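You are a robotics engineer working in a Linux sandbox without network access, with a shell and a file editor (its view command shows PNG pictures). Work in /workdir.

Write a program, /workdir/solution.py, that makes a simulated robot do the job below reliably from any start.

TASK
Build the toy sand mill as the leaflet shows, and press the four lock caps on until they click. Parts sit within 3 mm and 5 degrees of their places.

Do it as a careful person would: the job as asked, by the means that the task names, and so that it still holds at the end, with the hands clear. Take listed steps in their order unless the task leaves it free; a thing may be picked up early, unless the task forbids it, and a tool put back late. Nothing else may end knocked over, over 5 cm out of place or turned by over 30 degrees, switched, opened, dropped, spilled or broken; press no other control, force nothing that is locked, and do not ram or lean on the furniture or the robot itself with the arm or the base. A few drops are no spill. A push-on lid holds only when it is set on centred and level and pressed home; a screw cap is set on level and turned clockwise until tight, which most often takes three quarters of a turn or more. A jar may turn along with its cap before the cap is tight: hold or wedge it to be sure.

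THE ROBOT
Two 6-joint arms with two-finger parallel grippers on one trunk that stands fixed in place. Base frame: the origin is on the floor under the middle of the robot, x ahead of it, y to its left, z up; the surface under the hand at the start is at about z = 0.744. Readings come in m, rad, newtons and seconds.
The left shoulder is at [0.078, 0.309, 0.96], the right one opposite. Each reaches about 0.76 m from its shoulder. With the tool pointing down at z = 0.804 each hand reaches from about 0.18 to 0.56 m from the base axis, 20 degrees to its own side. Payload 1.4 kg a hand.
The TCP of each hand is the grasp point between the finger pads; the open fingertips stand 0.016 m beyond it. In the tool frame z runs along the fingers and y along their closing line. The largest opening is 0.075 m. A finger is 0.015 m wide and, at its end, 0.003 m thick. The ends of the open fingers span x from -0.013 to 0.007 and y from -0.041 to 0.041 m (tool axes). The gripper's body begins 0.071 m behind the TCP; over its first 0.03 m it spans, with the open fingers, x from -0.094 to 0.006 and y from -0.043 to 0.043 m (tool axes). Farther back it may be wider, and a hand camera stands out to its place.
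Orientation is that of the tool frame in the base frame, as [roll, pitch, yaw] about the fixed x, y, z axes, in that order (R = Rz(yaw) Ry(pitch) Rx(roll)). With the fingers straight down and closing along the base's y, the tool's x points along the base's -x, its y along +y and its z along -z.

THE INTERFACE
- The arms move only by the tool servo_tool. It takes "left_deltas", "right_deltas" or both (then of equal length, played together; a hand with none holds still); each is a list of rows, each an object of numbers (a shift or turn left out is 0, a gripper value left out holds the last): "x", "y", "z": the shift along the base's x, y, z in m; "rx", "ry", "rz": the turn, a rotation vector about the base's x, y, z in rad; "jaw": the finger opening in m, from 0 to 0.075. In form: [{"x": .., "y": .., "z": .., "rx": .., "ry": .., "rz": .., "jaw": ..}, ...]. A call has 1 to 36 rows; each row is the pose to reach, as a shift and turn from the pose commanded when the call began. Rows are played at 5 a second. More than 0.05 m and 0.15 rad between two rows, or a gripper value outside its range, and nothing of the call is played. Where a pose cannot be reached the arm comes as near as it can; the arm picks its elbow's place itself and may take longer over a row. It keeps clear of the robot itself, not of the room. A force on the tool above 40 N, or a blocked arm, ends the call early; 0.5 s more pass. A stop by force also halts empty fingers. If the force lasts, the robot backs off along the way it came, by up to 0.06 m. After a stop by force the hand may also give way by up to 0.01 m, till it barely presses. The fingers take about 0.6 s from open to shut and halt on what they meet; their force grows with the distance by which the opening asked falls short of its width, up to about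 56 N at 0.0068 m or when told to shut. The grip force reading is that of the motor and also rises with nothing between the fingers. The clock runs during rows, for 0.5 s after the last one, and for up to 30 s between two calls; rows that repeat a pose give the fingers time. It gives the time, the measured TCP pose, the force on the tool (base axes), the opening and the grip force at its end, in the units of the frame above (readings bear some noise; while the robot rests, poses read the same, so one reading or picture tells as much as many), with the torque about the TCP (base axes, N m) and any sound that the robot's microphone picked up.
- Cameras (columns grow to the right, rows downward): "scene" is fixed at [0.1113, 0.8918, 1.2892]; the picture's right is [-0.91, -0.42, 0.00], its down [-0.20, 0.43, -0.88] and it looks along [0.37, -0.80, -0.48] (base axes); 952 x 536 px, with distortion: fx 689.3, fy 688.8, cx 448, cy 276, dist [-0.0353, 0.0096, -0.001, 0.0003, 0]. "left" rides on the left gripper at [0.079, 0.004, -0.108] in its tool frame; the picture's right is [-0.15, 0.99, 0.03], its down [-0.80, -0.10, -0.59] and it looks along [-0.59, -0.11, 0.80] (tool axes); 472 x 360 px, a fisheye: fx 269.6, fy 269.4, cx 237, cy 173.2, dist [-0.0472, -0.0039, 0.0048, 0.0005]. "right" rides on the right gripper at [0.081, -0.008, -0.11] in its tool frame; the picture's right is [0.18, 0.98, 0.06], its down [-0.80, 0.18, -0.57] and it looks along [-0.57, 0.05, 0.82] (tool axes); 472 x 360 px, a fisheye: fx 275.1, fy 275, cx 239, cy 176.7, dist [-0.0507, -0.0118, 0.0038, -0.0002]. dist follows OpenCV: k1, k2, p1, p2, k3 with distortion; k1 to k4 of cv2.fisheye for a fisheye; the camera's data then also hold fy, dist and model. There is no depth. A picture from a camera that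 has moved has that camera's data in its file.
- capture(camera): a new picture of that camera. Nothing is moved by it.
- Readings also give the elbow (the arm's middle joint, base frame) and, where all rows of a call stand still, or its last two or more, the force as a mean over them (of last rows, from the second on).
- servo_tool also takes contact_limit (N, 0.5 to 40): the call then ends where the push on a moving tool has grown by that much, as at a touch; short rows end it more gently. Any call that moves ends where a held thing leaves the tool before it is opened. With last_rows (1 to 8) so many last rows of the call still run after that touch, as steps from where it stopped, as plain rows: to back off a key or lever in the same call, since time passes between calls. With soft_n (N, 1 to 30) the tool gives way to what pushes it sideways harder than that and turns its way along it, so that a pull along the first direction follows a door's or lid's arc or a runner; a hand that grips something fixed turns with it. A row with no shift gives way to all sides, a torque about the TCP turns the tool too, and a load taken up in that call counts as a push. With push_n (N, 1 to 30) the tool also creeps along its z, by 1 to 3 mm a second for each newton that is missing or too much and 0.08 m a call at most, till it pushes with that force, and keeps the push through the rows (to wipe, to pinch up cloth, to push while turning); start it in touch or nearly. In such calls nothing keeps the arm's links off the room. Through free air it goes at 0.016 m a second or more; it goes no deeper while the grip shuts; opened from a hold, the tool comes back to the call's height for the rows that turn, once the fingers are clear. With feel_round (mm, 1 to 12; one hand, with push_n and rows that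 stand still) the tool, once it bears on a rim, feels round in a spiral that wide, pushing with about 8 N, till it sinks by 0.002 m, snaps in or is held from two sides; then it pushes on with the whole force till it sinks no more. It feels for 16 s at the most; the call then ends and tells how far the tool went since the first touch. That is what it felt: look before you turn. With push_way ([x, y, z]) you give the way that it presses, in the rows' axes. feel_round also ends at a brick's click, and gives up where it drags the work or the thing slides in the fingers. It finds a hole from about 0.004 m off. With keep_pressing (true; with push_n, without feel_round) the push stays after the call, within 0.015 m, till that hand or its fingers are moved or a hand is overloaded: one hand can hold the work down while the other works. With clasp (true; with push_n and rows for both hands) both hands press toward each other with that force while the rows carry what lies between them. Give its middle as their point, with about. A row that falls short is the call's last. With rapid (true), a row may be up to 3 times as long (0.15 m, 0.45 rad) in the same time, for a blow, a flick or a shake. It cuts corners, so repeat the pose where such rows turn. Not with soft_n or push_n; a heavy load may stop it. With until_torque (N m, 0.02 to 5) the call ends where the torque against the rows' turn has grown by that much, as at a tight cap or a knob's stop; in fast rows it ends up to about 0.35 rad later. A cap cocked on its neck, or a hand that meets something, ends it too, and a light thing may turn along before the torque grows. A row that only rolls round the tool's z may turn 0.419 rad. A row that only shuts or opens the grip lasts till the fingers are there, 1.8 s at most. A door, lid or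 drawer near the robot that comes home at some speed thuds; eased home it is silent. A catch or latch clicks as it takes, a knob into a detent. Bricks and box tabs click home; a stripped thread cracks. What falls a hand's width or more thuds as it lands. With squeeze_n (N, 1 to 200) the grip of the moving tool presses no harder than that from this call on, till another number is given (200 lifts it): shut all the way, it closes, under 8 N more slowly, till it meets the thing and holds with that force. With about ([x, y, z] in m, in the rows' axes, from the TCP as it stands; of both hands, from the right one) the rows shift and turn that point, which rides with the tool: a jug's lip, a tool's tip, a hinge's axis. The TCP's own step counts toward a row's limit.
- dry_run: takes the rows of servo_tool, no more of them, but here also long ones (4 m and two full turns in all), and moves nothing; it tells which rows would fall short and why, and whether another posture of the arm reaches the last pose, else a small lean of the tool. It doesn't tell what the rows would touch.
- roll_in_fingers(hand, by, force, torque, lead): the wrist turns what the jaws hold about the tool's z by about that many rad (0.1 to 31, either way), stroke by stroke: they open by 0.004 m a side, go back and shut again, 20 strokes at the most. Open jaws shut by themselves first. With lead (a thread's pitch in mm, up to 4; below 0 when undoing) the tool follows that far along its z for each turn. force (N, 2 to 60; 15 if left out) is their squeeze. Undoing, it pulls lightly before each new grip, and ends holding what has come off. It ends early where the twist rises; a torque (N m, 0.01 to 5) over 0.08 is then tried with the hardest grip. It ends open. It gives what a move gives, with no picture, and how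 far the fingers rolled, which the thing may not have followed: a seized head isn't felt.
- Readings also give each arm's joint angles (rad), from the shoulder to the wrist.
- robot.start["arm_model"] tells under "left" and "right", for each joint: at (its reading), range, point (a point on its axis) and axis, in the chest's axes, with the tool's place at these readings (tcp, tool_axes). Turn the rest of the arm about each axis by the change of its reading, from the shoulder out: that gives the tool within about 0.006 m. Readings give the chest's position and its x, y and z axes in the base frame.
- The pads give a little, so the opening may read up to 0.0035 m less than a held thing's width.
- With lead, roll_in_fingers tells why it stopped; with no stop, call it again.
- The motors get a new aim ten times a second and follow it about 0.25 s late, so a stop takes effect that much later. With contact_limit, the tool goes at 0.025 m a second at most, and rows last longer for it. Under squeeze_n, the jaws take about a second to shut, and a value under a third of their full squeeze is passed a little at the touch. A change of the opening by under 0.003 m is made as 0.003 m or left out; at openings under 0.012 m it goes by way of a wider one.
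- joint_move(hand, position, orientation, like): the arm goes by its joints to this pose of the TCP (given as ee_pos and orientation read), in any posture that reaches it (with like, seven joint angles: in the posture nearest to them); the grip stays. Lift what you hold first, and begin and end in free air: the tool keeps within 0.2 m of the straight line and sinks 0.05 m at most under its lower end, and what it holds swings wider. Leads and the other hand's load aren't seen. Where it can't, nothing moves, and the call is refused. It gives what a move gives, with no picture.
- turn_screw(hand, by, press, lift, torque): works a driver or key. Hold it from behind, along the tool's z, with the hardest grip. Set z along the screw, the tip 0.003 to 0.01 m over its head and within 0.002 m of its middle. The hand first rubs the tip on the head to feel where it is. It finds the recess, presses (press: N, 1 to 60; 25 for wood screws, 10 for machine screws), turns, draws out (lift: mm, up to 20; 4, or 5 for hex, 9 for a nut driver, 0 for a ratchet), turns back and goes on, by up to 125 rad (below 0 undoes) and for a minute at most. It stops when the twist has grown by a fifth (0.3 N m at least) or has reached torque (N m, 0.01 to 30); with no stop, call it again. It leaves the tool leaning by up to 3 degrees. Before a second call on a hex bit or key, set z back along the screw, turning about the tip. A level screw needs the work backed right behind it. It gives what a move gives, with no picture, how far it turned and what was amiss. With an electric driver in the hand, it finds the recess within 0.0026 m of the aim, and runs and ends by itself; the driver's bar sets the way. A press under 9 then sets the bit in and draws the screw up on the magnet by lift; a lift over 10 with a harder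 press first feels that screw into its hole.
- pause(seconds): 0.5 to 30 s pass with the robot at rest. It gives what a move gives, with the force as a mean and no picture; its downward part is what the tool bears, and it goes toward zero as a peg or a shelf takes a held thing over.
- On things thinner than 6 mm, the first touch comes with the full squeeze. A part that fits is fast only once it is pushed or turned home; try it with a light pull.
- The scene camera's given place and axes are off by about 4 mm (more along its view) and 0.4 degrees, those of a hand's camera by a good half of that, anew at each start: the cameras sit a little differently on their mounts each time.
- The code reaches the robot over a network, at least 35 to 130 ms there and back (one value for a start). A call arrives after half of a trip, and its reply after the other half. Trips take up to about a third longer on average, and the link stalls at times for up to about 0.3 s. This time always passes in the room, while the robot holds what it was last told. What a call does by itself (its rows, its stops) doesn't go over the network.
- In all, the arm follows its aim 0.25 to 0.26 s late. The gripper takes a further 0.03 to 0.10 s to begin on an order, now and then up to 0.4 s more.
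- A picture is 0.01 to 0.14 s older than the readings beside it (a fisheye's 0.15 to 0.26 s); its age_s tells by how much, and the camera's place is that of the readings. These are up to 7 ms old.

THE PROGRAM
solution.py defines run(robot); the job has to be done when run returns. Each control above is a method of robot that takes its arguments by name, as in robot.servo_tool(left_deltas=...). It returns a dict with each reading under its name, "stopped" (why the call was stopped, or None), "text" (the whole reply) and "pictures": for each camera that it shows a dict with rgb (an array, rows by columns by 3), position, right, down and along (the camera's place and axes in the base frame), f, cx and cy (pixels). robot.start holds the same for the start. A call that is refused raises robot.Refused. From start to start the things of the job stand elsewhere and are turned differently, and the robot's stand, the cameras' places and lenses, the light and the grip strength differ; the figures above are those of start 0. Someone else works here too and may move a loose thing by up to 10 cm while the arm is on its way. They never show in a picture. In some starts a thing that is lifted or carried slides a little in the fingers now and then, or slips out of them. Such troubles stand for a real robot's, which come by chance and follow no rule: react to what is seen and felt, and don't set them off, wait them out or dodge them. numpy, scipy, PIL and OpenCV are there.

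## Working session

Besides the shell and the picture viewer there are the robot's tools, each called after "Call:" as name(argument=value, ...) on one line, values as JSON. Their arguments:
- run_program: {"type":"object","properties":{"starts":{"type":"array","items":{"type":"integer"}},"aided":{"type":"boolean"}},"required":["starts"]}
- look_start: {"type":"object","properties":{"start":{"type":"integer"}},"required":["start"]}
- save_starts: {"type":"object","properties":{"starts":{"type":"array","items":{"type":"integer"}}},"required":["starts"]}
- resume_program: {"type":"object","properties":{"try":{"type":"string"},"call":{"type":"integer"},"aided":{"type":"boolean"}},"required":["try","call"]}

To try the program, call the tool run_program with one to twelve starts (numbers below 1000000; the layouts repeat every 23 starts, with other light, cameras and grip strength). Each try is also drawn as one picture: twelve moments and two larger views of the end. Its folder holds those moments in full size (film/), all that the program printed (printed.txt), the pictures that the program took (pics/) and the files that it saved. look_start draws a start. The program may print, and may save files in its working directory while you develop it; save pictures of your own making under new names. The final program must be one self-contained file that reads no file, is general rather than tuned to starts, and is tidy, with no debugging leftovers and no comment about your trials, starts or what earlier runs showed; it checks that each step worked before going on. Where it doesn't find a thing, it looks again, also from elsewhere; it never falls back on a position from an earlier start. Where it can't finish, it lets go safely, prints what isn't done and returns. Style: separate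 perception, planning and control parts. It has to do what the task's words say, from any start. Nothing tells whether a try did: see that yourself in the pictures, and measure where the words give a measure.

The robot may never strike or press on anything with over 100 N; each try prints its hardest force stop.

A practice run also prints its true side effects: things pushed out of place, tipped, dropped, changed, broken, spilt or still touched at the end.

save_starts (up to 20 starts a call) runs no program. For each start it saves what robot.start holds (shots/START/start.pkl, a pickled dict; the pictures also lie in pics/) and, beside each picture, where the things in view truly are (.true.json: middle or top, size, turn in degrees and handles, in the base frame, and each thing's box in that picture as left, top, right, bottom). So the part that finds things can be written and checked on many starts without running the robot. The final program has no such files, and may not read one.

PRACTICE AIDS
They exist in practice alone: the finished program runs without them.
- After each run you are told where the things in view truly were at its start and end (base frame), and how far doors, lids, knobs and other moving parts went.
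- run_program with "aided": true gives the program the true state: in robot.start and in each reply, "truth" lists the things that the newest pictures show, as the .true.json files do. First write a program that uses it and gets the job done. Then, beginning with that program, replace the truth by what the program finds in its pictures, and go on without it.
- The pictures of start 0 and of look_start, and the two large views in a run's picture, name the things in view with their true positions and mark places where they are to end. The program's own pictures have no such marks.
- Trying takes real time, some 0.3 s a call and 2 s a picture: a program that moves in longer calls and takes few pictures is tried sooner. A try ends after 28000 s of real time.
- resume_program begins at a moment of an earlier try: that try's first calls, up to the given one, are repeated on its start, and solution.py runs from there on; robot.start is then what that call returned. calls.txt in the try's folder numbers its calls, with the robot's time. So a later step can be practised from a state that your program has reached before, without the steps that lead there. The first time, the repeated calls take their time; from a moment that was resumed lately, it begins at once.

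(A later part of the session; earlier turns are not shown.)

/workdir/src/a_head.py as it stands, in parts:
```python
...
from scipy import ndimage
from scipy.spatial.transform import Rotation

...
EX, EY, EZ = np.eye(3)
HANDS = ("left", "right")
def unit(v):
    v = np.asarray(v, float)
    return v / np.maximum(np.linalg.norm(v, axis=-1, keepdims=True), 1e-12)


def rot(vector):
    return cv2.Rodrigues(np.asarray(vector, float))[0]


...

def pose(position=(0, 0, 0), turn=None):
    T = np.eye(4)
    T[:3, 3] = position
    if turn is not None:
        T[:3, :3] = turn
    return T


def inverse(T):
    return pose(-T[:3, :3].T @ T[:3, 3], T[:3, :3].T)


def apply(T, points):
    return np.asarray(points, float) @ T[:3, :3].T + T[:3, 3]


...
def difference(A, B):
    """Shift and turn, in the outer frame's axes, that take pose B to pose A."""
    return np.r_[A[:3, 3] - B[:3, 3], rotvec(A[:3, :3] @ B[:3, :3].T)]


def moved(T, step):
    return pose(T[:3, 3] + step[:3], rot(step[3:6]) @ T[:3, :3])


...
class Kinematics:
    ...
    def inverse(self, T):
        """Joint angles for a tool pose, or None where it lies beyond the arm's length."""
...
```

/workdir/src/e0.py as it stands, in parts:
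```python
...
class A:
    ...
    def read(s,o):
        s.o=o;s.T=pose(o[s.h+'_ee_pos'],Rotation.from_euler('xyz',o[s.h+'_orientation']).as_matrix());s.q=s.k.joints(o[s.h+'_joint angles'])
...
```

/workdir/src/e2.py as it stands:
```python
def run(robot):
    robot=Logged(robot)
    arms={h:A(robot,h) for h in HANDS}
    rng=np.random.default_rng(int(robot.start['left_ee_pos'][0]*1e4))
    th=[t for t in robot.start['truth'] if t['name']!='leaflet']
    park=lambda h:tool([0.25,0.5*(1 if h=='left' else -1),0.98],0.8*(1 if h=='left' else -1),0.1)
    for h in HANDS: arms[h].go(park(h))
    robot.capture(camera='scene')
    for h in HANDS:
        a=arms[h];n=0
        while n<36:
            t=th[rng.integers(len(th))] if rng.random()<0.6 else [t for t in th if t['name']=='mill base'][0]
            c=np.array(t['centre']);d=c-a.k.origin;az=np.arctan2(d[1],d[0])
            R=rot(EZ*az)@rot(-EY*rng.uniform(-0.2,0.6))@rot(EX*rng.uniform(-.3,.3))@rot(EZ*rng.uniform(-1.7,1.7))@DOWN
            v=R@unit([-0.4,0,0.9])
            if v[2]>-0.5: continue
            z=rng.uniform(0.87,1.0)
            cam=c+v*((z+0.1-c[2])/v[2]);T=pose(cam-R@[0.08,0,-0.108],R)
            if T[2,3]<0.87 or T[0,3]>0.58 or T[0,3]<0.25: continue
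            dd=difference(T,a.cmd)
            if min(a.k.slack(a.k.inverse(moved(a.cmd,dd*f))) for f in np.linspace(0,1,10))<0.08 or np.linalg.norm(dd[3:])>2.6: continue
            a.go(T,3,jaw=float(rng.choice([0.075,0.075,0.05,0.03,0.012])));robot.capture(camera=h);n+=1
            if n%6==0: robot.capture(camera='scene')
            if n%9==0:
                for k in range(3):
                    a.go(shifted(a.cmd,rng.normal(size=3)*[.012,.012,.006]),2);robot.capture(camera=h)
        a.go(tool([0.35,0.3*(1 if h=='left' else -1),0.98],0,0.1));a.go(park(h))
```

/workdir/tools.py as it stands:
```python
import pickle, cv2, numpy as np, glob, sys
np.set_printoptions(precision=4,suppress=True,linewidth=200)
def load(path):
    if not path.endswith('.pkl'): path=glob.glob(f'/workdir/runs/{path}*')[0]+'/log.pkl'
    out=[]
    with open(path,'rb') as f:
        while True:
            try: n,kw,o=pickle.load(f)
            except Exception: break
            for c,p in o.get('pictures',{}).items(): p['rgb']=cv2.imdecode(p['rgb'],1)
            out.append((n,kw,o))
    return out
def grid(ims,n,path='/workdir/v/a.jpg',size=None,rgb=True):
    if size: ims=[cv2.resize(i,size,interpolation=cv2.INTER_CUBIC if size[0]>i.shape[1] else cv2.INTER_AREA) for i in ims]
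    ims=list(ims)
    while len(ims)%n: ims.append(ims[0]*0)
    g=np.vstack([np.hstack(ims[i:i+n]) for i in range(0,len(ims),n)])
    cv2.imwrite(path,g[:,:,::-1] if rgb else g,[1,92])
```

View /workdir/v/a.jpg

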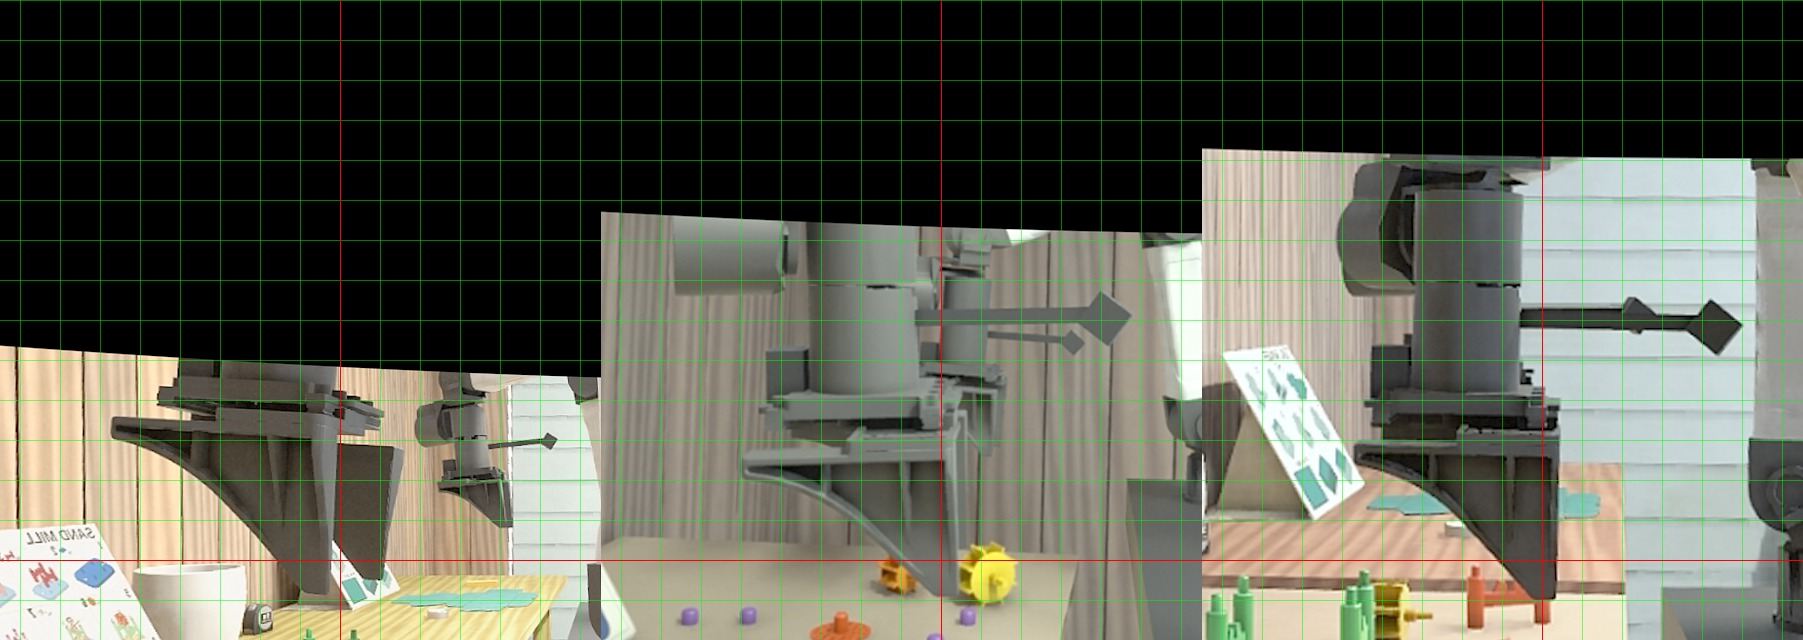

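View /workdir/v/b.jpg

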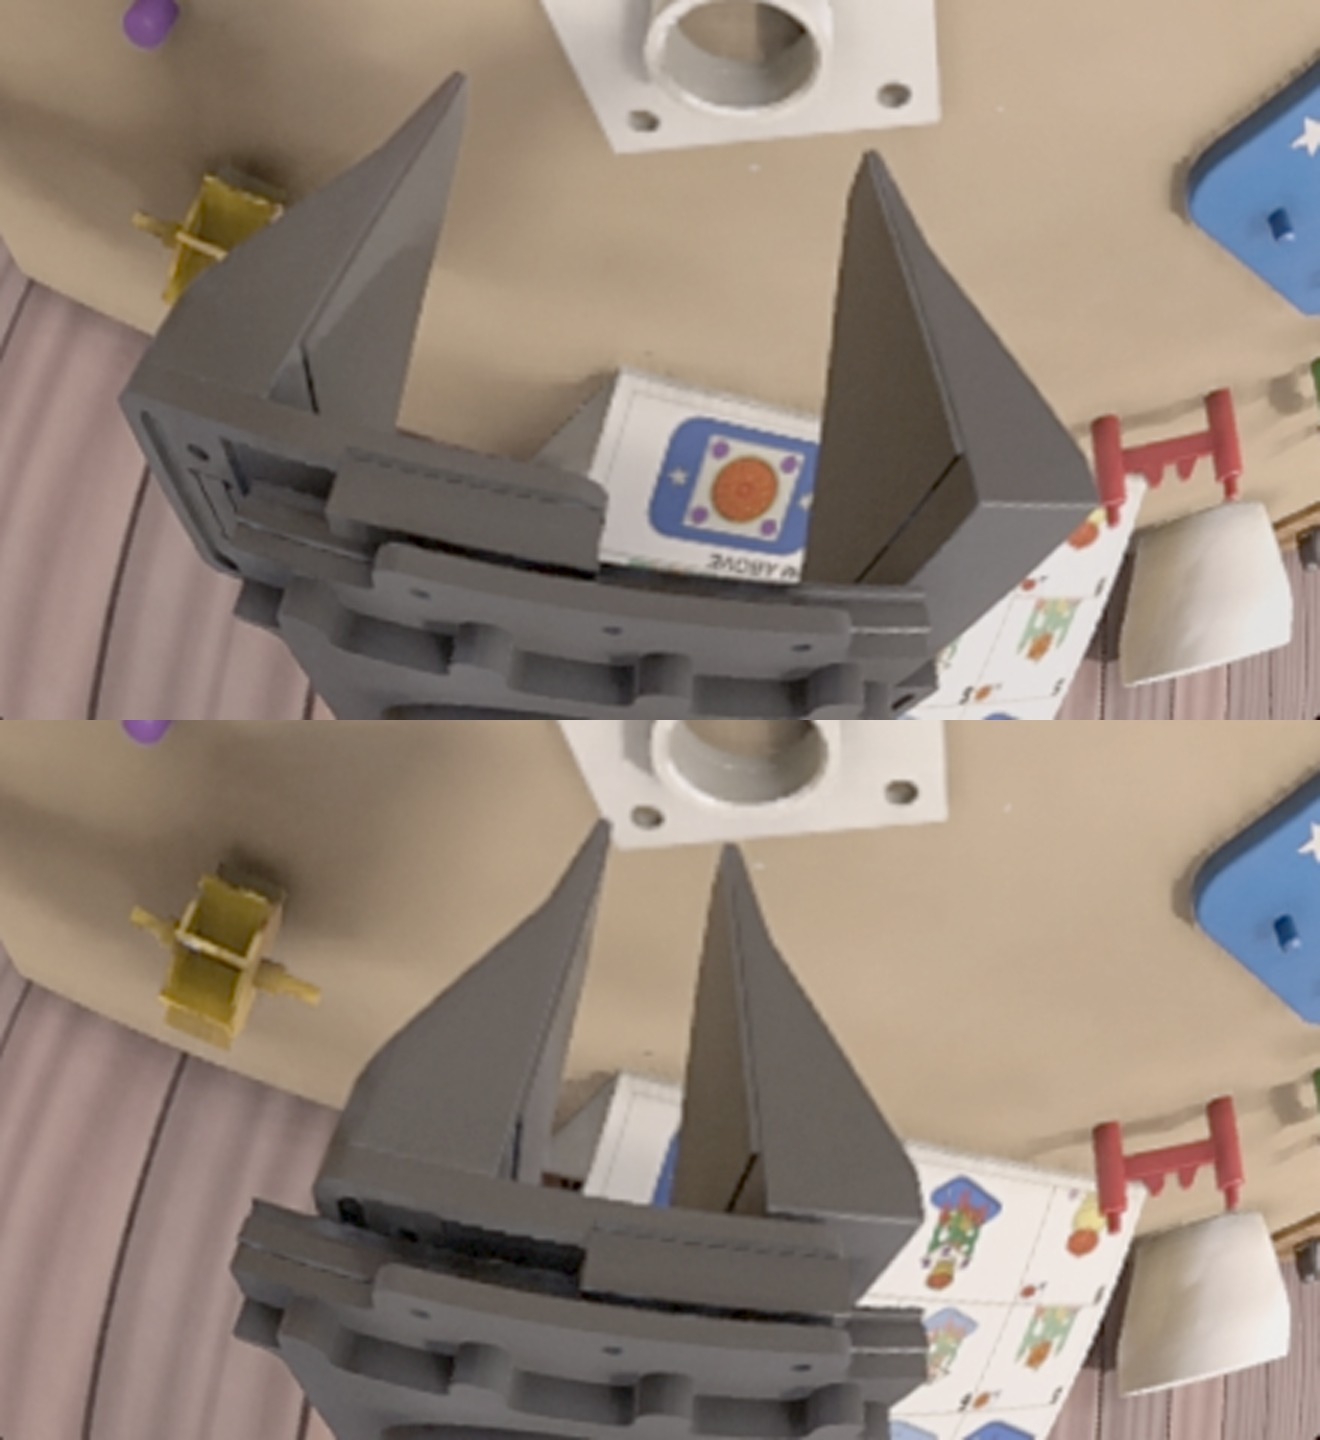

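```bash
cd /workdir; sed -i 's/^from scipy.spatial.transform import Rotation/from scipy.spatial import ConvexHull\nfrom scipy.spatial.transform import Rotation/' src/a_head.py
cat > src/b_shapes_dev.py <<'E'

D = dict(bx=91, by=63, bc=27, bh=12, bb=1.5, px=38.5, py=35, pr=4.6, ph=13, pf=2.5, sx=66, sr=12, si=5,
         fr=9.5, h1=56, h2=85, ff=1.0, b1lo=22, b1hi=38, b2lo=45, b2hi=62, bt=4.5, hi0=4.5, hi1=7, ho1=11, ho0=17, hh=12, hm=6,
         Wr=35.5, Wd=30, Ww=16, wr=26.5, wd=21, ww=16, pt=1.2, ar=3.6, al=45, hr=6, hl=29,
         dx=51.5, dy=48, dt=4.5, dr=22, di=18.5, dh=21, dho=5.5,
         Hr=36.5, Hh=54, Hrim=46, Hc=35, Hc0=18, Hs=17, Hsh=12,
         Sr=32.5, St=3, Sk=7.5, Sh=23, Sf=1.5, cr=9, ch=16, cf=4, cfz=4,
         g0x=6, g0z=16, g0t=3, g1x=-5, g2x=6, g2z=-12, g2t=9, g3z=-50, g3t=27, g4x=-50, g4z=-35, gi=0, gi2=0.0)


class Piece:
    """A convex solid, given by its corners."""

    def __init__(self, corners, edged=True):
        self.corners = np.asarray(corners, float) / 1000
        self.centre = (self.corners.min(0) + self.corners.max(0)) / 2
        self.radius = np.linalg.norm(self.corners - self.centre, axis=1).max()
        self.planes = np.unique(ConvexHull(self.corners).equations.round(7), axis=0)
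        self.edged = edged


def circle(radius, count, x=0.0, y=0.0):
    angle = np.arange(count) * 2 * math.pi / count
    radius = radius * (1 + (math.pi / count) ** 2 / 3)
    return np.c_[x + radius * np.cos(angle), y + radius * np.sin(angle)]


def level(outline, z):
    return np.c_[outline, np.full(len(outline), float(z))]


def lathe(profile, count, x=0.0, y=0.0):
    return np.vstack([level(circle(r, count, x, y), z) for r, z in profile])


def domed(radius, foot, top, fillet):
    return [(radius, foot)] + [(radius - fillet * (1 - math.cos(a)), top - fillet * (1 - math.sin(a)))
                               for a in np.radians([0, 30, 60, 90])]


def box(x, y, z):
    return np.array(list(itertools.product(x, y, z)), float)


def across(points):
    """Turn a solid about z into one about y."""
    return points[:, [0, 2, 1]]


def raw_shapes(D):
    g = type('D', (), D)
    S = {}
    def plate(inset):
        a = np.radians(np.arange(0, 91, 11.25))
        q = np.c_[g.bx - g.bc + (g.bc - inset) * np.cos(a), g.by - g.bc + (g.bc - inset) * np.sin(a)]
        return np.vstack([q * k for k in ((1, 1), (1, -1), (-1, 1), (-1, -1))])
    a = np.radians(90 + 36 * np.arange(10))
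    star = np.c_[np.cos(a), np.sin(a)] * np.tile([g.sr, g.si], 5)[:, None]
    S['base'] = ([np.vstack([level(plate(0), 0), level(plate(0), g.bh - g.bb), level(plate(g.bb), g.bh)])]
                 + [lathe(domed(g.pr, g.bh, g.bh + g.ph, g.pf), 12, i * g.px, j * g.py) for i in (1, -1) for j in (1, -1)],
                 [level(star + [k * g.sx, 0], g.bh) for k in (1, -1)])
    for n, h, lo, hi in (('short', g.h1, g.b1lo, g.b1hi), ('tall', g.h2, g.b2lo, g.b2hi)):
        P = [box((-31, 31), (-g.bt, g.bt), (lo, hi))]
        for k in (1, -1):
            P.append(lathe([(g.fr, 0), (g.fr, h - g.ff), (g.fr - g.ff, h)], 20, k * g.px))
            P.append(lathe(domed(g.pr, h, h + g.ph, g.pf), 12, k * g.px))
            P.append(np.array([(k * x, y, hi + z) for y in (-g.bt, g.bt) for x, z in ((g.hi0, 0), (g.hi0, g.hm), (g.hi1, g.hh), (g.ho1, g.hh), (g.ho0, 0))]))
        S[n] = (P, [])
    for n, r, d, w in (('big', g.Wr, g.Wd, g.Ww), ('small', g.wr, g.wd, g.ww)):
        P = [across(lathe([(d, -w), (d, w)], 28)), across(lathe([(g.hr, -g.hl), (g.hr, g.hl)], 14)), across(lathe([(g.ar, -g.al), (g.ar, g.al)], 12))]
        P += [box((-r, r), (-w, w), (-g.pt, g.pt)) @ rot(EY * math.radians(22.5 + 45 * k)).T for k in range(4)]
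        S[n] = (P, [])
    S['deck'] = ([box((-g.dx, g.dx), (-g.dy, g.dy), (0, g.dt)), lathe([(g.dr, g.dt), (g.dr, g.dh)], 28)],
                 [level(circle(g.dho, 14, i * g.px, j * g.py), g.dt) for i in (1, -1) for j in (1, -1)])
    S['hopper'] = ([lathe([(g.Hs, 0), (g.Hs, g.Hsh)], 24), lathe([(g.Hc0, g.Hsh), (g.Hc, g.Hrim)], 32), lathe([(g.Hr, g.Hrim), (g.Hr, g.Hh)], 32)], [])
    S['sieve'] = ([lathe([(g.Sr, 0), (g.Sr, g.St)], 32), lathe([(g.Sk, g.St), (g.Sk, g.Sh - g.Sf), (g.Sk - g.Sf, g.Sh)], 16)], [])
    S['cap'] = ([lathe(domed(g.cr, 0, g.ch, g.cf), 20)], [])
    f = [np.array([(g.g0x, g.gi, g.g0z), (g.g0x, g.g0t, g.g0z), (g.g1x, g.gi, g.g0z), (g.g1x, g.g0t, g.g0z), (g.g2x, g.g2t, g.g2z),
                   (g.g2x, g.gi2, -55), (g.g2x, 15, -55), (g.g4x, g.gi2, g.g4z), (g.g4x, 12, g.g4z), (g.g4x, g.gi2, -55), (g.g4x, 15, -55)]),
         np.array([(g.g2x, g.g2t, g.g2z), (-20, g.g2t, g.g2z), (g.g2x, g.g3t, g.g3z), (g.g2x, g.g3t, -58), (g.g2x, 1, -58), (-50, 1, -35), (-95, 1, -52), (-95, 1, -58), (-95, g.g3t - 2, -58), (-95, g.g3t - 2, -52)])]
    S['finger+'] = (f, []); S['finger-'] = ([p * [1, -1, 1] for p in f], [])
    S['palm'] = ([box((-94, 7), (-46, 46), (-86, -53))], [])
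    return S


class Shape:
    def __init__(self, pieces, marks):
        self.pieces = [Piece(p) for p in pieces]
        self.marks = [m / 1000 for m in marks]
        self.corners = np.vstack([p.corners for p in self.pieces] + self.marks)
        self.centre = (self.corners.min(0) + self.corners.max(0)) / 2
        self.radius = np.linalg.norm(self.corners - self.centre, axis=1).max()

import os, json
if os.path.exists('/workdir/dims.json'): D.update(json.load(open('/workdir/dims.json')))
SHAPES = {k: Shape(*v) for k, v in raw_shapes(D).items()}
E
cat > src/c_vis_dev.py <<'E'

HUES = dict(base=215, short=2, tall=120, big=50, small=20, deck=None, hopper=50, sieve=2, cap=278)
FAMILY = {'base': 1, 'short': 2, 'tall': 3, 'big': 4, 'small': 2, 'deck': 5, 'hopper': 4, 'sieve': 2, 'cap': 6, 'finger+': 7, 'finger-': 7, 'palm': 7}

def chroma(rgb):
    """Hue and saturation as a point in the plane."""
    r, g, b = rgb[..., 0], rgb[..., 1], rgb[..., 2]
    top = np.maximum(np.maximum(r, g), b) + 6
    return np.stack([(r - (g + b) / 2) / top, (g - b) * 0.866 / top], -1)


class Picture:
    def __init__(self, data):
        self.rgb = data["rgb"].astype(np.float32)
        self.height, self.width = self.rgb.shape[:2]
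        self.focal = np.array([data["f"], data.get("fy", data["f"])], float)
        self.middle = np.array([data["cx"], data["cy"]], float) + PIXOFF
        self.dist = np.array(data.get("dist", np.zeros(5)), float)
        self.fisheye = data.get("model") == "fisheye"
        u, _, vt = np.linalg.svd(np.array([data["right"], data["down"], data["along"]], float).T)
        self.stated = pose(data["position"], u @ vt)

    def project(self, points):
        k = self.dist
        if self.fisheye:
            r = np.hypot(points[:, 0], points[:, 1]) + 1e-12
            angle = np.arctan2(r, points[:, 2])
            a = np.minimum(angle, 1.3) ** 2
            flat = points[:, :2] * (angle * (1 + a * (k[0] + a * (k[1] + a * (k[2] + a * k[3])))) / r)[:, None]
        else:
            x, y = (points[:, :2] / np.maximum(points[:, 2:], 1e-3)).T
            a = np.minimum(x * x + y * y, 1.5)
            gain = 1 + a * (k[0] + a * (k[1] + a * k[4]))
            flat = np.c_[x * gain + 2 * k[2] * x * y + k[3] * (a + 2 * x * x),
                         y * gain + k[2] * (a + 2 * y * y) + 2 * k[3] * x * y]
        return flat * self.focal + self.middle

    def rays(self, pixels):
        flat = (np.asarray(pixels, float) - self.middle) / self.focal
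        k = self.dist
        if self.fisheye:
            r = np.hypot(flat[:, 0], flat[:, 1]) + 1e-12
            angle = r
            for _ in range(8):
                a = np.minimum(angle, 1.3) ** 2
                angle = r / (1 + a * (k[0] + a * (k[1] + a * (k[2] + a * k[3]))))
            return np.c_[flat * (np.sin(angle) / r)[:, None], np.cos(angle)]
        guess = np.c_[flat, np.ones(len(flat))]
        for _ in range(6):
            guess[:, :2] += flat - (self.project(guess) - self.middle) / self.focal
        return unit(guess)

    def inside(self, pixels, margin=3):
        u, v = pixels[..., 0], pixels[..., 1]
        ok = (u > margin) & (v > margin) & (u < self.width - 1 - margin) & (v < self.height - 1 - margin)
        if self.fisheye:
            ok &= np.hypot(u - self.middle[0], v - self.middle[1]) < 0.94 * self.focal[0] - margin
        return ok

    def sample(self, pixels):
        return cv2.remap(self.rgb, pixels.astype(np.float32), None, cv2.INTER_LINEAR, borderMode=cv2.BORDER_REPLICATE)
PIXOFF = 0.0


def first_hits(bodies, rays):
    """For rays from the camera: index of and distance to the nearest body. A body is (kind, pose in the camera, scale)."""
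    which, depth = np.full(len(rays), -1), np.full(len(rays), np.inf)
    for index, (kind, T, scale) in enumerate(bodies):
        shape = SHAPES[kind]
        eye = -T[:3, :3].T @ T[:3, 3] / scale
        to = shape.centre - eye
        reach = to @ to - shape.radius ** 2
        near = np.flatnonzero(rays @ (T[:3, :3] @ to) > (math.sqrt(reach) if reach > 0 else -np.inf))
        if not len(near):
            continue
        local = rays[near] @ T[:3, :3]
        for piece in shape.pieces:
            to = piece.centre - eye
            reach = to @ to - piece.radius ** 2
            some = np.flatnonzero(local @ to > (math.sqrt(reach) if reach > 0 else -np.inf))
            if not len(some):
                continue
            height = piece.planes[:, :3] @ eye + piece.planes[:, 3]
            front = height > 0
            if not front.any():
                continue
            nearness = (piece.planes[:, :3] / -height[:, None]) @ local[some].T
            enter, leave = nearness[front].min(0), nearness[~front].max(0)
            hit = (enter > 0) & (enter >= leave)
            rows, distance = near[some[hit]], scale / enter[hit]
            closer = distance < depth[rows]
            which[rows[closer]], depth[rows[closer]] = index, distance[closer]
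    return which, depth


def loops(shape, eye):
    """Closed outlines of a shape as seen from eye, as indices of its corners."""
    first = 0
    for piece in shape.pieces:
        way = piece.centre - eye
        way /= math.sqrt(way @ way)
        side = np.array([way[1], -way[0], 1e-9]) if abs(way[2]) < 0.9 else np.array([0, way[2], -way[1]])
        up = np.array([way[1] * side[2] - way[2] * side[1], way[2] * side[0] - way[0] * side[2], way[0] * side[1] - way[1] * side[0]])
        seen = (piece.corners - eye) @ np.array([side, up, way]).T
        if piece.edged and seen[:, 2].min() > 0.005:
            flat = (seen[:, :2] / seen[:, 2:]).astype(np.float32)
            yield first + cv2.convexHull(flat, clockwise=False, returnPoints=False)[:, 0], False
        first += len(piece.corners)
    for mark in shape.marks:
        if eye[2] > mark[0, 2]:
            yield first + np.arange(len(mark)), True
        first += len(mark)


class Outline:
    """Points along the visible outlines of some bodies, with the outward direction in the picture."""

    def __init__(self, picture, bodies, wanted, spacing=3.0):
        rows = []
        for index in wanted:
            kind, T, scale = bodies[index]
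            shape = SHAPES[kind]
            centre = apply(T, shape.centre * scale)
            distance = np.linalg.norm(centre)
            if not picture.inside(picture.project(centre[None]), -shape.radius / distance * picture.focal[0])[0]:
                continue
            eye = -T[:3, :3].T @ T[:3, 3] / scale
            sights = unit(shape.corners - eye) * picture.focal[0]
            for loop, is_mark in loops(shape, eye):
                after = np.concatenate([loop[1:], loop[:1]])
                length = np.sqrt(((sights[after] - sights[loop]) ** 2).sum(1)) + 1e-9
                ends = np.cumsum(length)
                count = max(int(ends[-1] / spacing), 4)
                at = (np.arange(count) + 0.5) * ends[-1] / count
                k = np.searchsorted(ends, at)
                share = 1 - (ends[k] - at) / length[k]
                a, b = shape.corners[loop[k]], shape.corners[after[k]]
                local = a + (b - a) * share[:, None]
                ahead = local + (b - a) * (0.05 / length[k])[:, None]
                rows.append((np.full(count, index), np.full(count, is_mark), local, apply(T, local * scale), apply(T, ahead * scale), np.c_[loop[k], after[k], share]))
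        if not rows:
            rows = [(np.zeros(0, int), np.zeros(0, bool)) + (np.zeros((0, 3)),) * 4]
        self.body, self.is_mark, self.local, self.point, ahead, self.bary = (np.concatenate(c) for c in zip(*rows))
        self.pixel = picture.project(self.point)
        along = unit(picture.project(ahead) - self.pixel)
        self.normal = np.c_[along[:, 1], -along[:, 0]]
        self.keep(picture.inside(self.pixel, 4) & (self.point[:, 2] > 0.01))
        n = len(self.body)
        offsets = np.array([-3.0, -0.8, 1.0, 3.0])
        probes = self.pixel + self.normal * offsets[:, None, None]
        which, depth = (a.reshape(4, n) for a in first_hits(bodies, picture.rays(probes.reshape(-1, 2))))
        family = np.array([FAMILY[b[0]] for b in bodies] + [0])
        distance = np.linalg.norm(self.point, axis=1)
        own = (which[1] == self.body) & ((which[0] == self.body) | (depth[0] > distance))
        clear = ((family[which[2:]] != family[self.body]) & (depth[2:] > distance - 0.006)).all(0)
        on_face = (which[2] == self.body) & (np.abs((depth[1] + depth[2]) / 2 - distance) < 0.002)
        self.behind = which[3]
        self.keep(own & np.where(self.is_mark, on_face, clear))

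    def keep(self, mask):
        for name, value in list(vars(self).items()):
            setattr(self, name, value[mask])

LAM = 0.25
def find_edges(picture, outline, tints, limits, reach):
    """Where each outline point's edge truly lies along its normal (pixels), and how clear it is."""
    n = len(outline.body)
    if not n:
        return np.zeros(0), np.zeros(0)
    step = 0.5 if reach.max() <= 5 else 1.0
    w = int(round(1 / step))
    half = int(math.ceil(reach.max())) * w
    pad = 3 * w
    t = np.arange(-half - pad, half + pad + 1) * step
    along = np.c_[-outline.normal[:, 1], outline.normal[:, 0]][:, None] * 0.6
    spots = outline.pixel[:, None] + outline.normal[:, None] * t[None, :, None]
    rgb = (picture.sample(spots + along) + picture.sample(spots - along)) / 2
    like = likeness(chroma(rgb), tints[:, None], limits[:, None])
    cut = lambda a, k: a[:, pad + k:a.shape[1] - pad + k]
    inner = (cut(like, -w) + cut(like, -2 * w) + cut(like, -3 * w)) / 3
    outer = (cut(like, w) + cut(like, 2 * w) + cut(like, 3 * w)) / 3
    offset = t[pad:-pad]
    score = (inner - outer) * (np.abs(offset) <= reach[:, None])
    best = (score * (1 - 0.5 * (offset / reach[:, None]) ** 2)).argmax(1)
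    rows = np.arange(n)
    clearness = score[rows, best]
    rough = offset[best]
    t = np.arange(-8, 9) * 0.5
    spots = outline.pixel[:, None] + outline.normal[:, None] * (rough[:, None] + t)[..., None]
    rgb = (picture.sample(spots + along) + picture.sample(spots - along)) / 2
    own, other = rgb[:, 2:5].mean(1), rgb[:, -5:-2].mean(1)
    change = other - own
    shade = unit(own)
    change -= (1 - LAM) * shade * (change * shade).sum(1, keepdims=True)
    signal = np.einsum("nkc,nc->nk", rgb, unit(change))
    slope = signal[:, 2:] - signal[:, :-2]
    peak = 3 + slope[:, 3:-3].argmax(1)
    window = peak[:, None] + np.arange(-3, 4)
    top = slope[rows, peak]
    mass = np.maximum(slope[rows[:, None], window] - 0.4 * top[:, None], 0) + 1e-6
    found = rough + (mass * t[1:-1][window]).sum(1) / mass.sum(1)
    return found, np.clip((clearness - 0.2) / 0.3, 0, 1) * np.clip(top / 6, 0, 1) * picture.inside(spots[:, -1], 1)


def likeness(colours, tint, limit):
    gap = np.hypot(colours[..., 0] - tint[..., 0], colours[..., 1] - tint[..., 1])
    return np.clip(1.5 - gap / limit, 0, 1)
E
cat > dev.py <<'E'
from tools import *
for f in ['a_head','b_shapes_dev','c_vis_dev']: exec(open(f'/workdir/src/{f}.py').read())
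KIND={'mill base':'base','short side frame':'short','tall side frame':'tall','big paddle wheel':'big','small paddle wheel':'small','top deck':'deck','sand hopper':'hopper','hopper sieve':'sieve','lock cap':'cap'}
LAY=pickle.load(open('/workdir/layouts.pkl','rb'))
def truth_parts(things):
    things=[t for t in things if t['name'] in KIND]
    z=np.mean([t['centre'][2]-t['size'][2]/2 for t in things]);s=[t['size'][0] for t in things if t['name']=='mill base'][0]/0.182
    return [(KIND[t['name']],pose(t['centre'][:2]+[t['centre'][2] if 'wheel' in t['name'] else z],rot(EZ*np.radians(t['yaw'])))) for t in things],z,s
def readpose(o,h): return pose(o[h+'_ee_pos'],Rotation.from_euler('xyz',o[h+'_orientation']).as_matrix())
def hand_bodies(M,gap):
    I=inverse(M)
    return [('finger+',I@pose([0,gap/2,0]),1.),('finger-',I@pose([0,-gap/2,0]),1.),('palm',I,1.)]
def draw(pic,ol,k=3,found=None,w=None):
    im=cv2.resize(pic.rgb.astype('u1'),None,fx=k,fy=k,interpolation=cv2.INTER_CUBIC)
    P=lambda p:tuple(((p+.5)*k*16-8).astype(int).tolist())
    for i,p in enumerate(ol.pixel):
        if found is not None and w[i]>0.3: cv2.line(im,P(p),P(p+ol.normal[i]*found[i]),(0,255,255),1,cv2.LINE_AA,4)
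        cv2.circle(im,P(p),14,(255,255,255) if found is None or w[i]>0.3 else (255,0,255),-1,cv2.LINE_AA,4)
    return im
E
cat > t6.py <<'E'
from dev import *
import time
L=load('005_start3');parts,z,s=truth_parts(LAY[3]);ims=[]
for n,kw,o in L[1:]:
    if n=='servo_tool': last=o
    for c,p in o['pictures'].items():
        pic=Picture(p);t=time.time()
        B=[(k,inverse(pic.stated)@T,s) for k,T in parts]
        if c!='scene': B+=hand_bodies(inverse(readpose(last,c))@pic.stated,last[c+'_finger_gap'])
        ol=Outline(pic,B,range(len(B)))
        if c=='scene': sc=draw(pic,ol,3)
        else: ims.append(draw(pic,ol,1))
print(time.time()-t,len(ol.body))
grid(ims[::12],4);grid([sc[500:1400,900:2200]],1,path='v/b.jpg')
E
timeout 300 python3 t6.py
```

```text
0.014993667602539062 769
```

View /workdir/v/a.jpg

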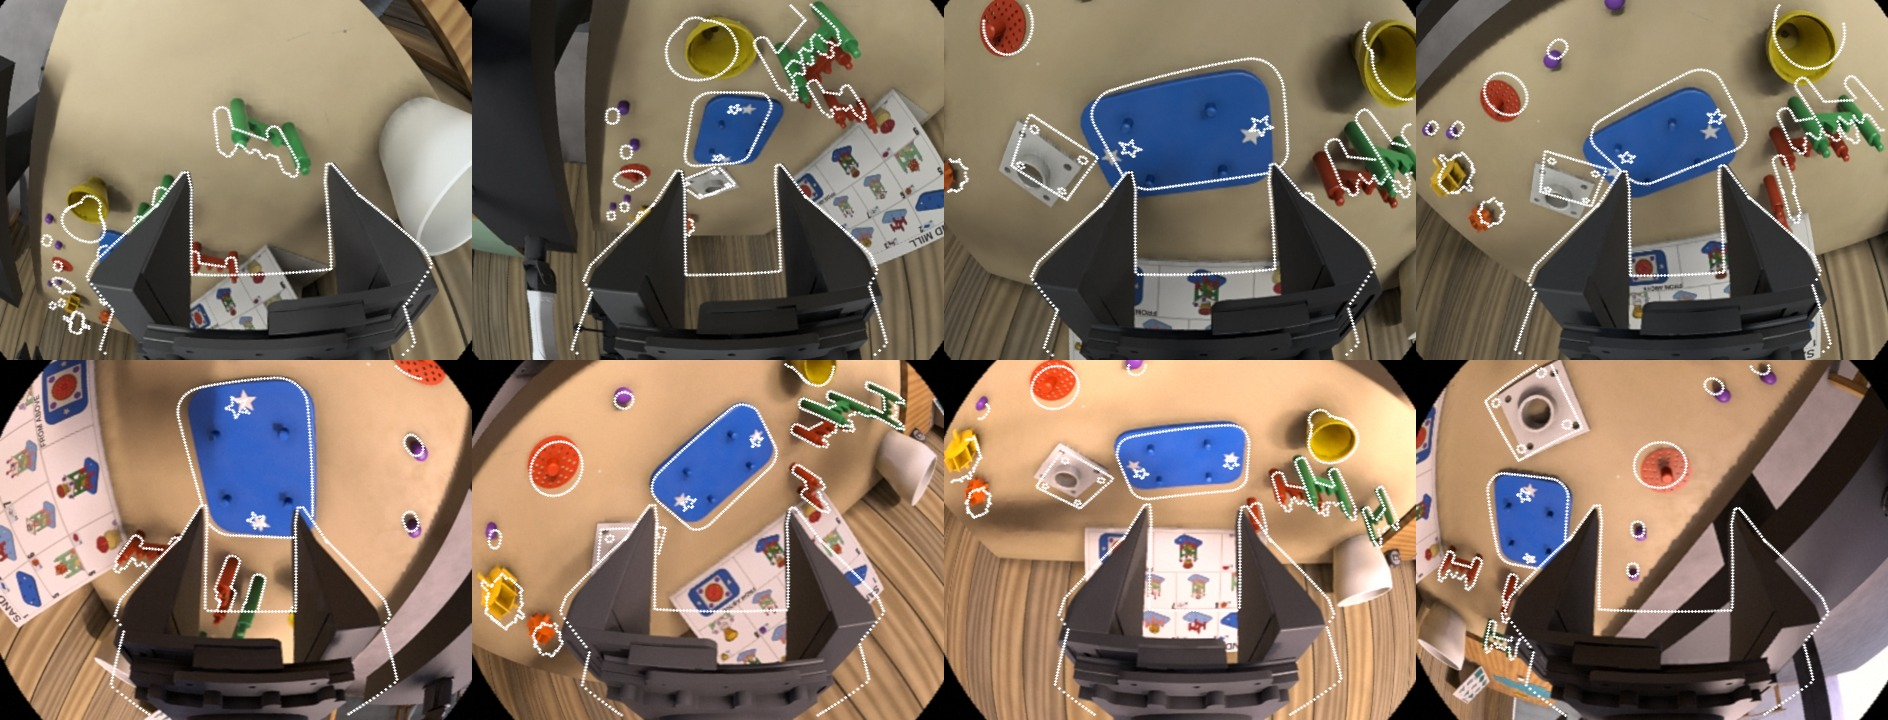

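View /workdir/v/b.jpg

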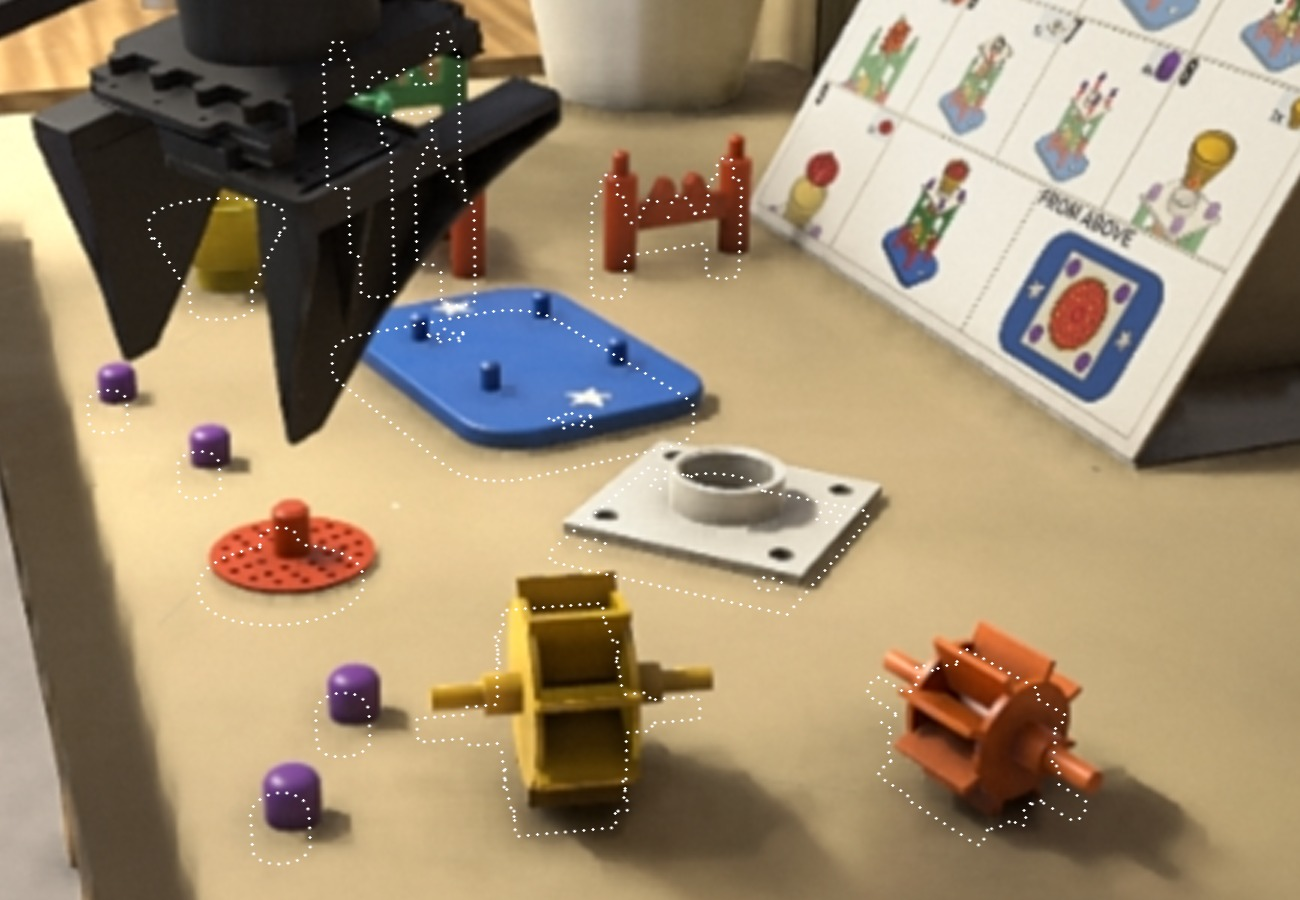

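```bash
cd /workdir; python3 - <<'E'
s=open('src/b_shapes_dev.py').read()
s=s.replace("for i in (1, -1) for j in (1, -1)])\n    S['hopper']","for i in (1, -1) for j in (1, -1)] + [level(np.array([(1, 1), (1, -1), (-1, -1), (-1, 1)]) * [g.dx, g.dy], g.dt)])\n    S['hopper']")
s+='''for p in SHAPES['deck'].pieces + SHAPES['palm'].pieces + [SHAPES['finger+'].pieces[1], SHAPES['finger-'].pieces[1]]: p.edged = False
'''
open('src/b_shapes_dev.py','w').write(s)
s=open('src/c_vis_dev.py').read()
s=s.replace("on_face = (which[2] == self.body) & (np.abs((depth[1] + depth[2]) / 2 - distance) < 0.002)","on_face = (depth > distance - 0.002 - 4 * np.abs(offsets[:, None]) * distance / picture.focal[0]).all(0)")
s=s.replace("def find_edges(picture, outline, tints, limits, reach):","def find_edges(picture, outline, tints, reach):")
s=s.replace("    like = likeness(chroma(rgb), tints[:, None], limits[:, None])\n","""    like = likeness(chroma(rgb), tints[:, None], tints[:, None, 2])
    white, dark = tints[:, 3] > 0, tints[:, 3] < 0
    light = np.log(rgb[white].min(2) + 8)
    like[white] *= np.clip(1.15 + (light - (light * (like[white] > 0.5)).max(1, keepdims=True)) / 0.35, 0, 1)
    like[dark] *= np.clip(3.5 - rgb[dark].max(2) / 35, 0, 1)
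""")
s=s.replace("change -= (1 - LAM) * shade","change -= (1 - LAM) * (tints[:, 3:] == 0) * shade")
open('src/c_vis_dev.py','w').write(s)
E
cat > cal.py <<'E'
from dev import *
import dev, time
from scipy import sparse
dev.LAM=float(os.environ.get('LAM',0.25)); dev.PIXOFF=float(os.environ.get('PIX',0))
def nominal(k):
    if k=='deck': return [0.03,0.03,0.2,1]
    if k not in HUES: return [0,0,0.17,-1]
    a=np.radians(HUES[k]);s=0.5 if k=='cap' else 0.68
    return [s*np.cos(a),s*np.sin(a),0.3 if k in('base','tall','cap','short','sieve') else 0.2,0]
def bodies(run,v):
    B=[(k,inverse(v['C'])@T,run['s']) for k,T in run['parts']]
    if v['cam']!='scene': B+=hand_bodies(run['M'][v['cam']],v['gap'])
    return B
def measure(run,v,reach,kinds=None,spacing=3,learn=False):
    pic=Picture(v['p']);B=bodies(run,v)
    ol=Outline(pic,B,[i for i,b in enumerate(B) if kinds is None or b[0] in kinds],spacing)
    ol.keep((ol.body<14)|((ol.local[:,2]>-0.02)&((ol.local[:,2]>-0.008)|(ol.local[:,0]<-0.01))))
    tints=np.array([nominal(b[0]) for b in B])
    if learn and len(ol.body):
        c=chroma(pic.sample((ol.pixel-ol.normal*2.5)[None])[0])
        for i in set(ol.body):
            m=np.median(c[ol.body==i],0)
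            if np.linalg.norm(m-tints[i,:2])<tints[i,2]*1.2: tints[i,:2]=m
    d,w=find_edges(pic,ol,tints[ol.body],np.full(len(ol.body),float(reach)))
    e=ol.pixel+ol.normal*d[:,None];r0=pic.rays(e)
    m=unit(np.cross(pic.rays(e+np.c_[-ol.normal[:,1],ol.normal[:,0]]*.5),r0))*pic.focal[0]/np.linalg.norm(ol.point,axis=1)[:,None]
    return pic,B,ol,d,w,m
def fit_cam(run,v,sched):
    for reach,kinds in sched:
        pic,B,ol,d,w,m=measure(run,v,reach,kinds,4)
        if len(d)<10: return 0
        X=apply(v['C'],ol.point)
        for it in range(4):
            P=apply(inverse(v['C']),X);r=(m*P).sum(1);mw=m@v['C'][:3,:3].T
            J=-np.c_[mw,np.cross(X-v['C'][:3,3],mw)];ww=w/(1+(r/(reach/4))**2)/(reach/2)**2/10
            pr=np.diag(1/np.array([.01]*3+[.06]*3)**2)
            v['C']=moved(v['C'],-np.linalg.solve(J.T*ww@J+pr,J.T@(ww*r)+pr@difference(v['C'],v['C0'])))
    return (w*(np.abs(r)<1)).mean()
def setup(names):
    runs=[]
    for name,lay in names:
        parts,z,s=truth_parts(LAY[lay]);run=dict(parts=parts,parts0=list(parts),z=z,s=s,s0=s,M={},views=[],name=name)
        L=load(name)
        for n,kw,o in L:
            if n!='capture' and 'left_ee_pos' in o: last=o
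            for c,p in o['pictures'].items():
                if c=='scene' and (n=='start' or any(v['cam']=='scene' for v in run['views'])): continue
                pic=Picture(p);v=dict(cam=c,p=p,C=pic.stated,C0=pic.stated,o={k:x for k,x in last.items() if k not in('pictures','truth','text')})
                if c!='scene':
                    run['M'].setdefault(c,inverse(readpose(last,c))@pic.stated);v['gap']=last[c+'_finger_gap']
                K=['base','tall','short','cap','sieve','hopper']
                v['q']=fit_cam(run,v,[(30,K),(20,K),(12,K),(8,K),(4,K),(3,K)])
                if v['q']>0.6: run['views'].append(v)
                else: print('drop',name,c,round(v['q'],2))
        run['M0']=dict(run['M']);runs.append(run)
    return runs
names=[k for k in D if k not in('g3z','g3t','g4z','g2z','di','dr','dh','cfz')]
def adjust(runs,its,fitdims=True):
  for it in range(its):
    base={k:np.vstack(v[0]+v[1]) for k,v in raw_shapes(D).items()}
    dd=[{k:np.vstack(v[0]+v[1]) for k,v in raw_shapes({**D,n:D[n]+.01}).items()} for n in names]
    dV={k:np.stack([(d[k]-base[k])*0.1 for d in dd],-1) for k in base}
    nd=len(names)+1;Hs=np.eye(nd)*(4 if fitdims else 1e9);Hs[-1,-1]=1;gs=np.zeros(nd);back=[];stat={}
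    for run in runs:
        N=nd+1+16*6+6*len(run['views']);H=np.zeros((N,N));g=np.zeros(N)
        for vi,v in enumerate(run['views']):
            pic,B,ol,d,w,m=measure(run,v,3,learn=True);r=(m*ol.point).sum(1)+BIAS[0];n=len(r)
            J=np.zeros((n,nd+1+16*6+6));J[:,nd-1]=1;mw=m@v['C'][:3,:3].T;X=apply(v['C'],ol.point)
            for i in set(ol.body):
                k=ol.body==i;ml=m[k]@B[i][1][:3,:3];b=ol.bary[k];V=dV[B[i][0]]
                J[k,:nd-1]=np.einsum('nc,ncd->nd',ml*B[i][2],V[b[:,0].astype(int)]*(1-b[:,2,None,None])+V[b[:,1].astype(int)]*b[:,2,None,None])
                if i<14:
                    J[k,nd]=(ml*ol.local[k]).sum(1);J[k,nd+1+6*i:nd+7+6*i]=np.c_[mw[k],np.cross(X[k]-run['parts'][i][1][:3,3],mw[k])]
                    J[k,-6:]=-np.c_[mw[k],np.cross(X[k]-v['C'][:3,3],mw[k])]
                else:
                    M=run['M'][v['cam']];j=14+HANDS.index(v['cam']);mt=m[k]@M[:3,:3].T
                    J[k,nd+1+6*j:nd+7+6*j]=-np.c_[mt,np.cross(ol.point[k]@M[:3,:3].T,mt)]
                for mk in(0,1):
                    kk=k&(ol.is_mark==mk)
                    if kk.any(): stat.setdefault(B[i][0]+'*'*mk,[]).append(np.c_[r[kk],w[kk]])
            ww=w/(1+(r/0.6)**2);idx=np.r_[0:nd+97,nd+97+6*vi:nd+103+6*vi]
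            H[np.ix_(idx,idx)]+=J.T*ww@J;g[idx]+=J.T@(ww*r);v['cov']=np.linalg.inv((J.T*ww@J)[-6:,-6:]+np.eye(6))
        H[nd,nd]+=1/.0005**2;g[nd]+=(run['s']-run['s0'])/.0005**2
        for i in range(16):
            if i<14:
                k,T=run['parts'][i];e=difference(T,run['parts0'][i][1]);sg=np.array([1e-4,1e-4,1e-5,1e-5,1e-5,.002])
                if k in('big','small'): sg[2:5]=3e-4,.02,.02
            else: e=difference(run['M'][HANDS[i-14]],run['M0'][HANDS[i-14]]);sg=np.array([.002]*3+[.004]*3)/10
            j=np.arange(nd+1+6*i,nd+7+6*i);H[j,j]+=1/sg**2;g[j]+=e/sg**2
        S=np.linalg.solve(H[nd:,nd:]+np.eye(N-nd),np.c_[H[nd:,:nd],g[nd:]]);back.append(S)
        Hs+=H[:nd,:nd]-H[:nd,nd:]@S[:,:-1];gs+=g[:nd]-H[:nd,nd:]@S[:,-1]
    x=-np.linalg.solve(Hs,gs);BIAS[0]+=x[-1]
    for n,a in zip(names,x): D[n]+=float(np.clip(a,-1,1))
    for run,S in zip(runs,back):
        y=-S[:,-1]-S[:,:-1]@x;run['s']+=y[0]
        run['parts']=[(k,moved(T,y[1+6*i:7+6*i])) for i,(k,T) in enumerate(run['parts'])]
        for j,h in enumerate(HANDS): run['M'][h]=moved(run['M'][h],y[85+6*j:91+6*j])
        for vi,v in enumerate(run['views']): v['C']=moved(v['C'],y[97+6*vi:103+6*vi])
    for k,v in raw_shapes(D).items():
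        e=[p.edged for p in SHAPES[k].pieces];SHAPES[k]=Shape(*v)
        for p,a in zip(SHAPES[k].pieces,e): p.edged=a
    if it in(0,its-1): print(it,'bias %.2f'%BIAS[0],{k:'%.2f/%.2f/%.2f'%(np.median(a[a[:,1]>.5,0]),np.median(np.abs(a[a[:,1]>.5,0]))*1.48,a[:,1].mean()) for k,a in((k,np.vstack(a)) for k,a in stat.items())},flush=True)
BIAS=[0.]
if __name__=='__main__':
    t=time.time()
    if os.path.exists('cal.pkl'): runs=pickle.load(open('cal.pkl','rb'))
    else: runs=setup([('005_start0',0),('005_start3',3),('005_start10',10)])
    print(time.time()-t)
    adjust(runs,int(sys.argv[1]));print(time.time()-t)
    print({k:round(v,2) for k,v in D.items()})
    if len(sys.argv)>2: pickle.dump(runs,open('cal.pkl','wb'));json.dump(D,open('dims.json','w'))
E
OMP_NUM_THREADS=1 timeout 550 python3 cal.py 8 save
```

```text
drop 005_start0 scene 0.54
drop 005_start0 left 0.0
drop 005_start0 left 0.02
drop 005_start0 left 0.54
drop 005_start0 left 0.56
drop 005_start3 scene 0.36
drop 005_start3 scene 0.36
drop 005_start3 left 0.59
drop 005_start3 scene 0.36
drop 005_start3 left 0.38
drop 005_start3 scene 0.36
drop 005_start3 scene 0.36
drop 005_start3 left 0.6
drop 005_start3 scene 0.36
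drop 005_start3 scene 0.36
drop 005_start3 right 0.57
drop 005_start3 right 0.59
drop 005_start10 left 0.3
drop 005_start10 left 0.46
drop 005_start10 left 0.6
drop 005_start10 left 0.59
drop 005_start10 left 0.58
drop 005_start10 left 0.59
drop 005_start10 left 0.58
9.88282036781311
0 bias -0.16 {'base': '0.42/0.69/0.99', 'base*': '0.69/2.76/0.59', 'short': '0.27/0.58/0.99', 'big': '0.07/1.27/0.93', 'tall': '0.37/0.72/0.80', 'deck*': '-0.07/0.99/0.97', 'sieve': '0.20/0.47/0.97', 'cap': '0.25/0.55/0.99', 'finger+': '2.19/3.92/0.53', 'finger-': '-1.22/2.73/0.58', 'small': '0.06/1.17/0.84', 'hopper': '0.42/1.01/0.98'}
7 bias -0.19 {'base': '0.03/0.22/1.00', 'base*': '0.14/1.51/0.99', 'short': '-0.01/0.25/0.99', 'big': '0.01/0.50/0.96', 'tall': '0.01/0.35/0.94', 'deck*': '-0.02/0.20/0.98', 'sieve': '0.00/0.17/0.97', 'cap': '-0.02/0.24/1.00', 'finger+': '0.01/0.29/0.65', 'finger-': '-0.02/0.30/0.65', 'small': '-0.03/0.39/0.91', 'hopper': '0.02/0.49/0.99'}
31.448615789413452
{'bx': 90.41, 'by': 62.76, 'bc': 28.82, 'bh': 10.91, 'bb': 1.31, 'px': 38.27, 'py': 34.48, 'pr': 4.93, 'ph': 13.42, 'pf': 3.22, 'sx': 69.88, 'sr': 8.32, 'si': 7.02, 'fr': 9.3, 'h1': 55.72, 'h2': 83.7, 'ff': 1.68, 'b1lo': 22.18, 'b1hi': 37.27, 'b2lo': 37.0, 'b2hi': 54.0, 'bt': 4.78, 'hi0': 5.04, 'hi1': 7.22, 'ho1': 12.61, 'ho0': 18.11, 'hh': 11.46, 'hm': 7.3, 'Wr': 36.09, 'Wd': 29.59, 'Ww': 16.13, 'wr': 26.63, 'wd': 20.47, 'ww': 16.2, 'pt': 1.43, 'ar': 3.93, 'al': 44.76, 'hr': 6.58, 'hl': 28.25, 'dx': 52.22, 'dy': 48.2, 'dt': 4.78, 'dr': 22, 'di': 18.5, 'dh': 21, 'dho': 4.5, 'Hr': 35.68, 'Hh': 52.1, 'Hrim': 43.05, 'Hc': 35.74, 'Hc0': 20.84, 'Hs': 18.68, 'Hsh': 10.27, 'Sr': 32.79, 'St': 1.8, 'Sk': 7.83, 'Sh': 22.03, 'Sf': 1.71, 'cr': 9.15, 'ch': 14.77, 'cf': 4.05, 'cfz': 4, 'g0x': 5.89, 'g0z': 16.47, 'g0t':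 2.8, 'g1x': -7.34, 'g2x': 5.61, 'g2z': -12, 'g2t': 8.05, 'g3z': -50, 'g3t': 27, 'g4x': -49.65, 'g4z': -35, 'gi': -0.1, 'gi2': 1.37}
```

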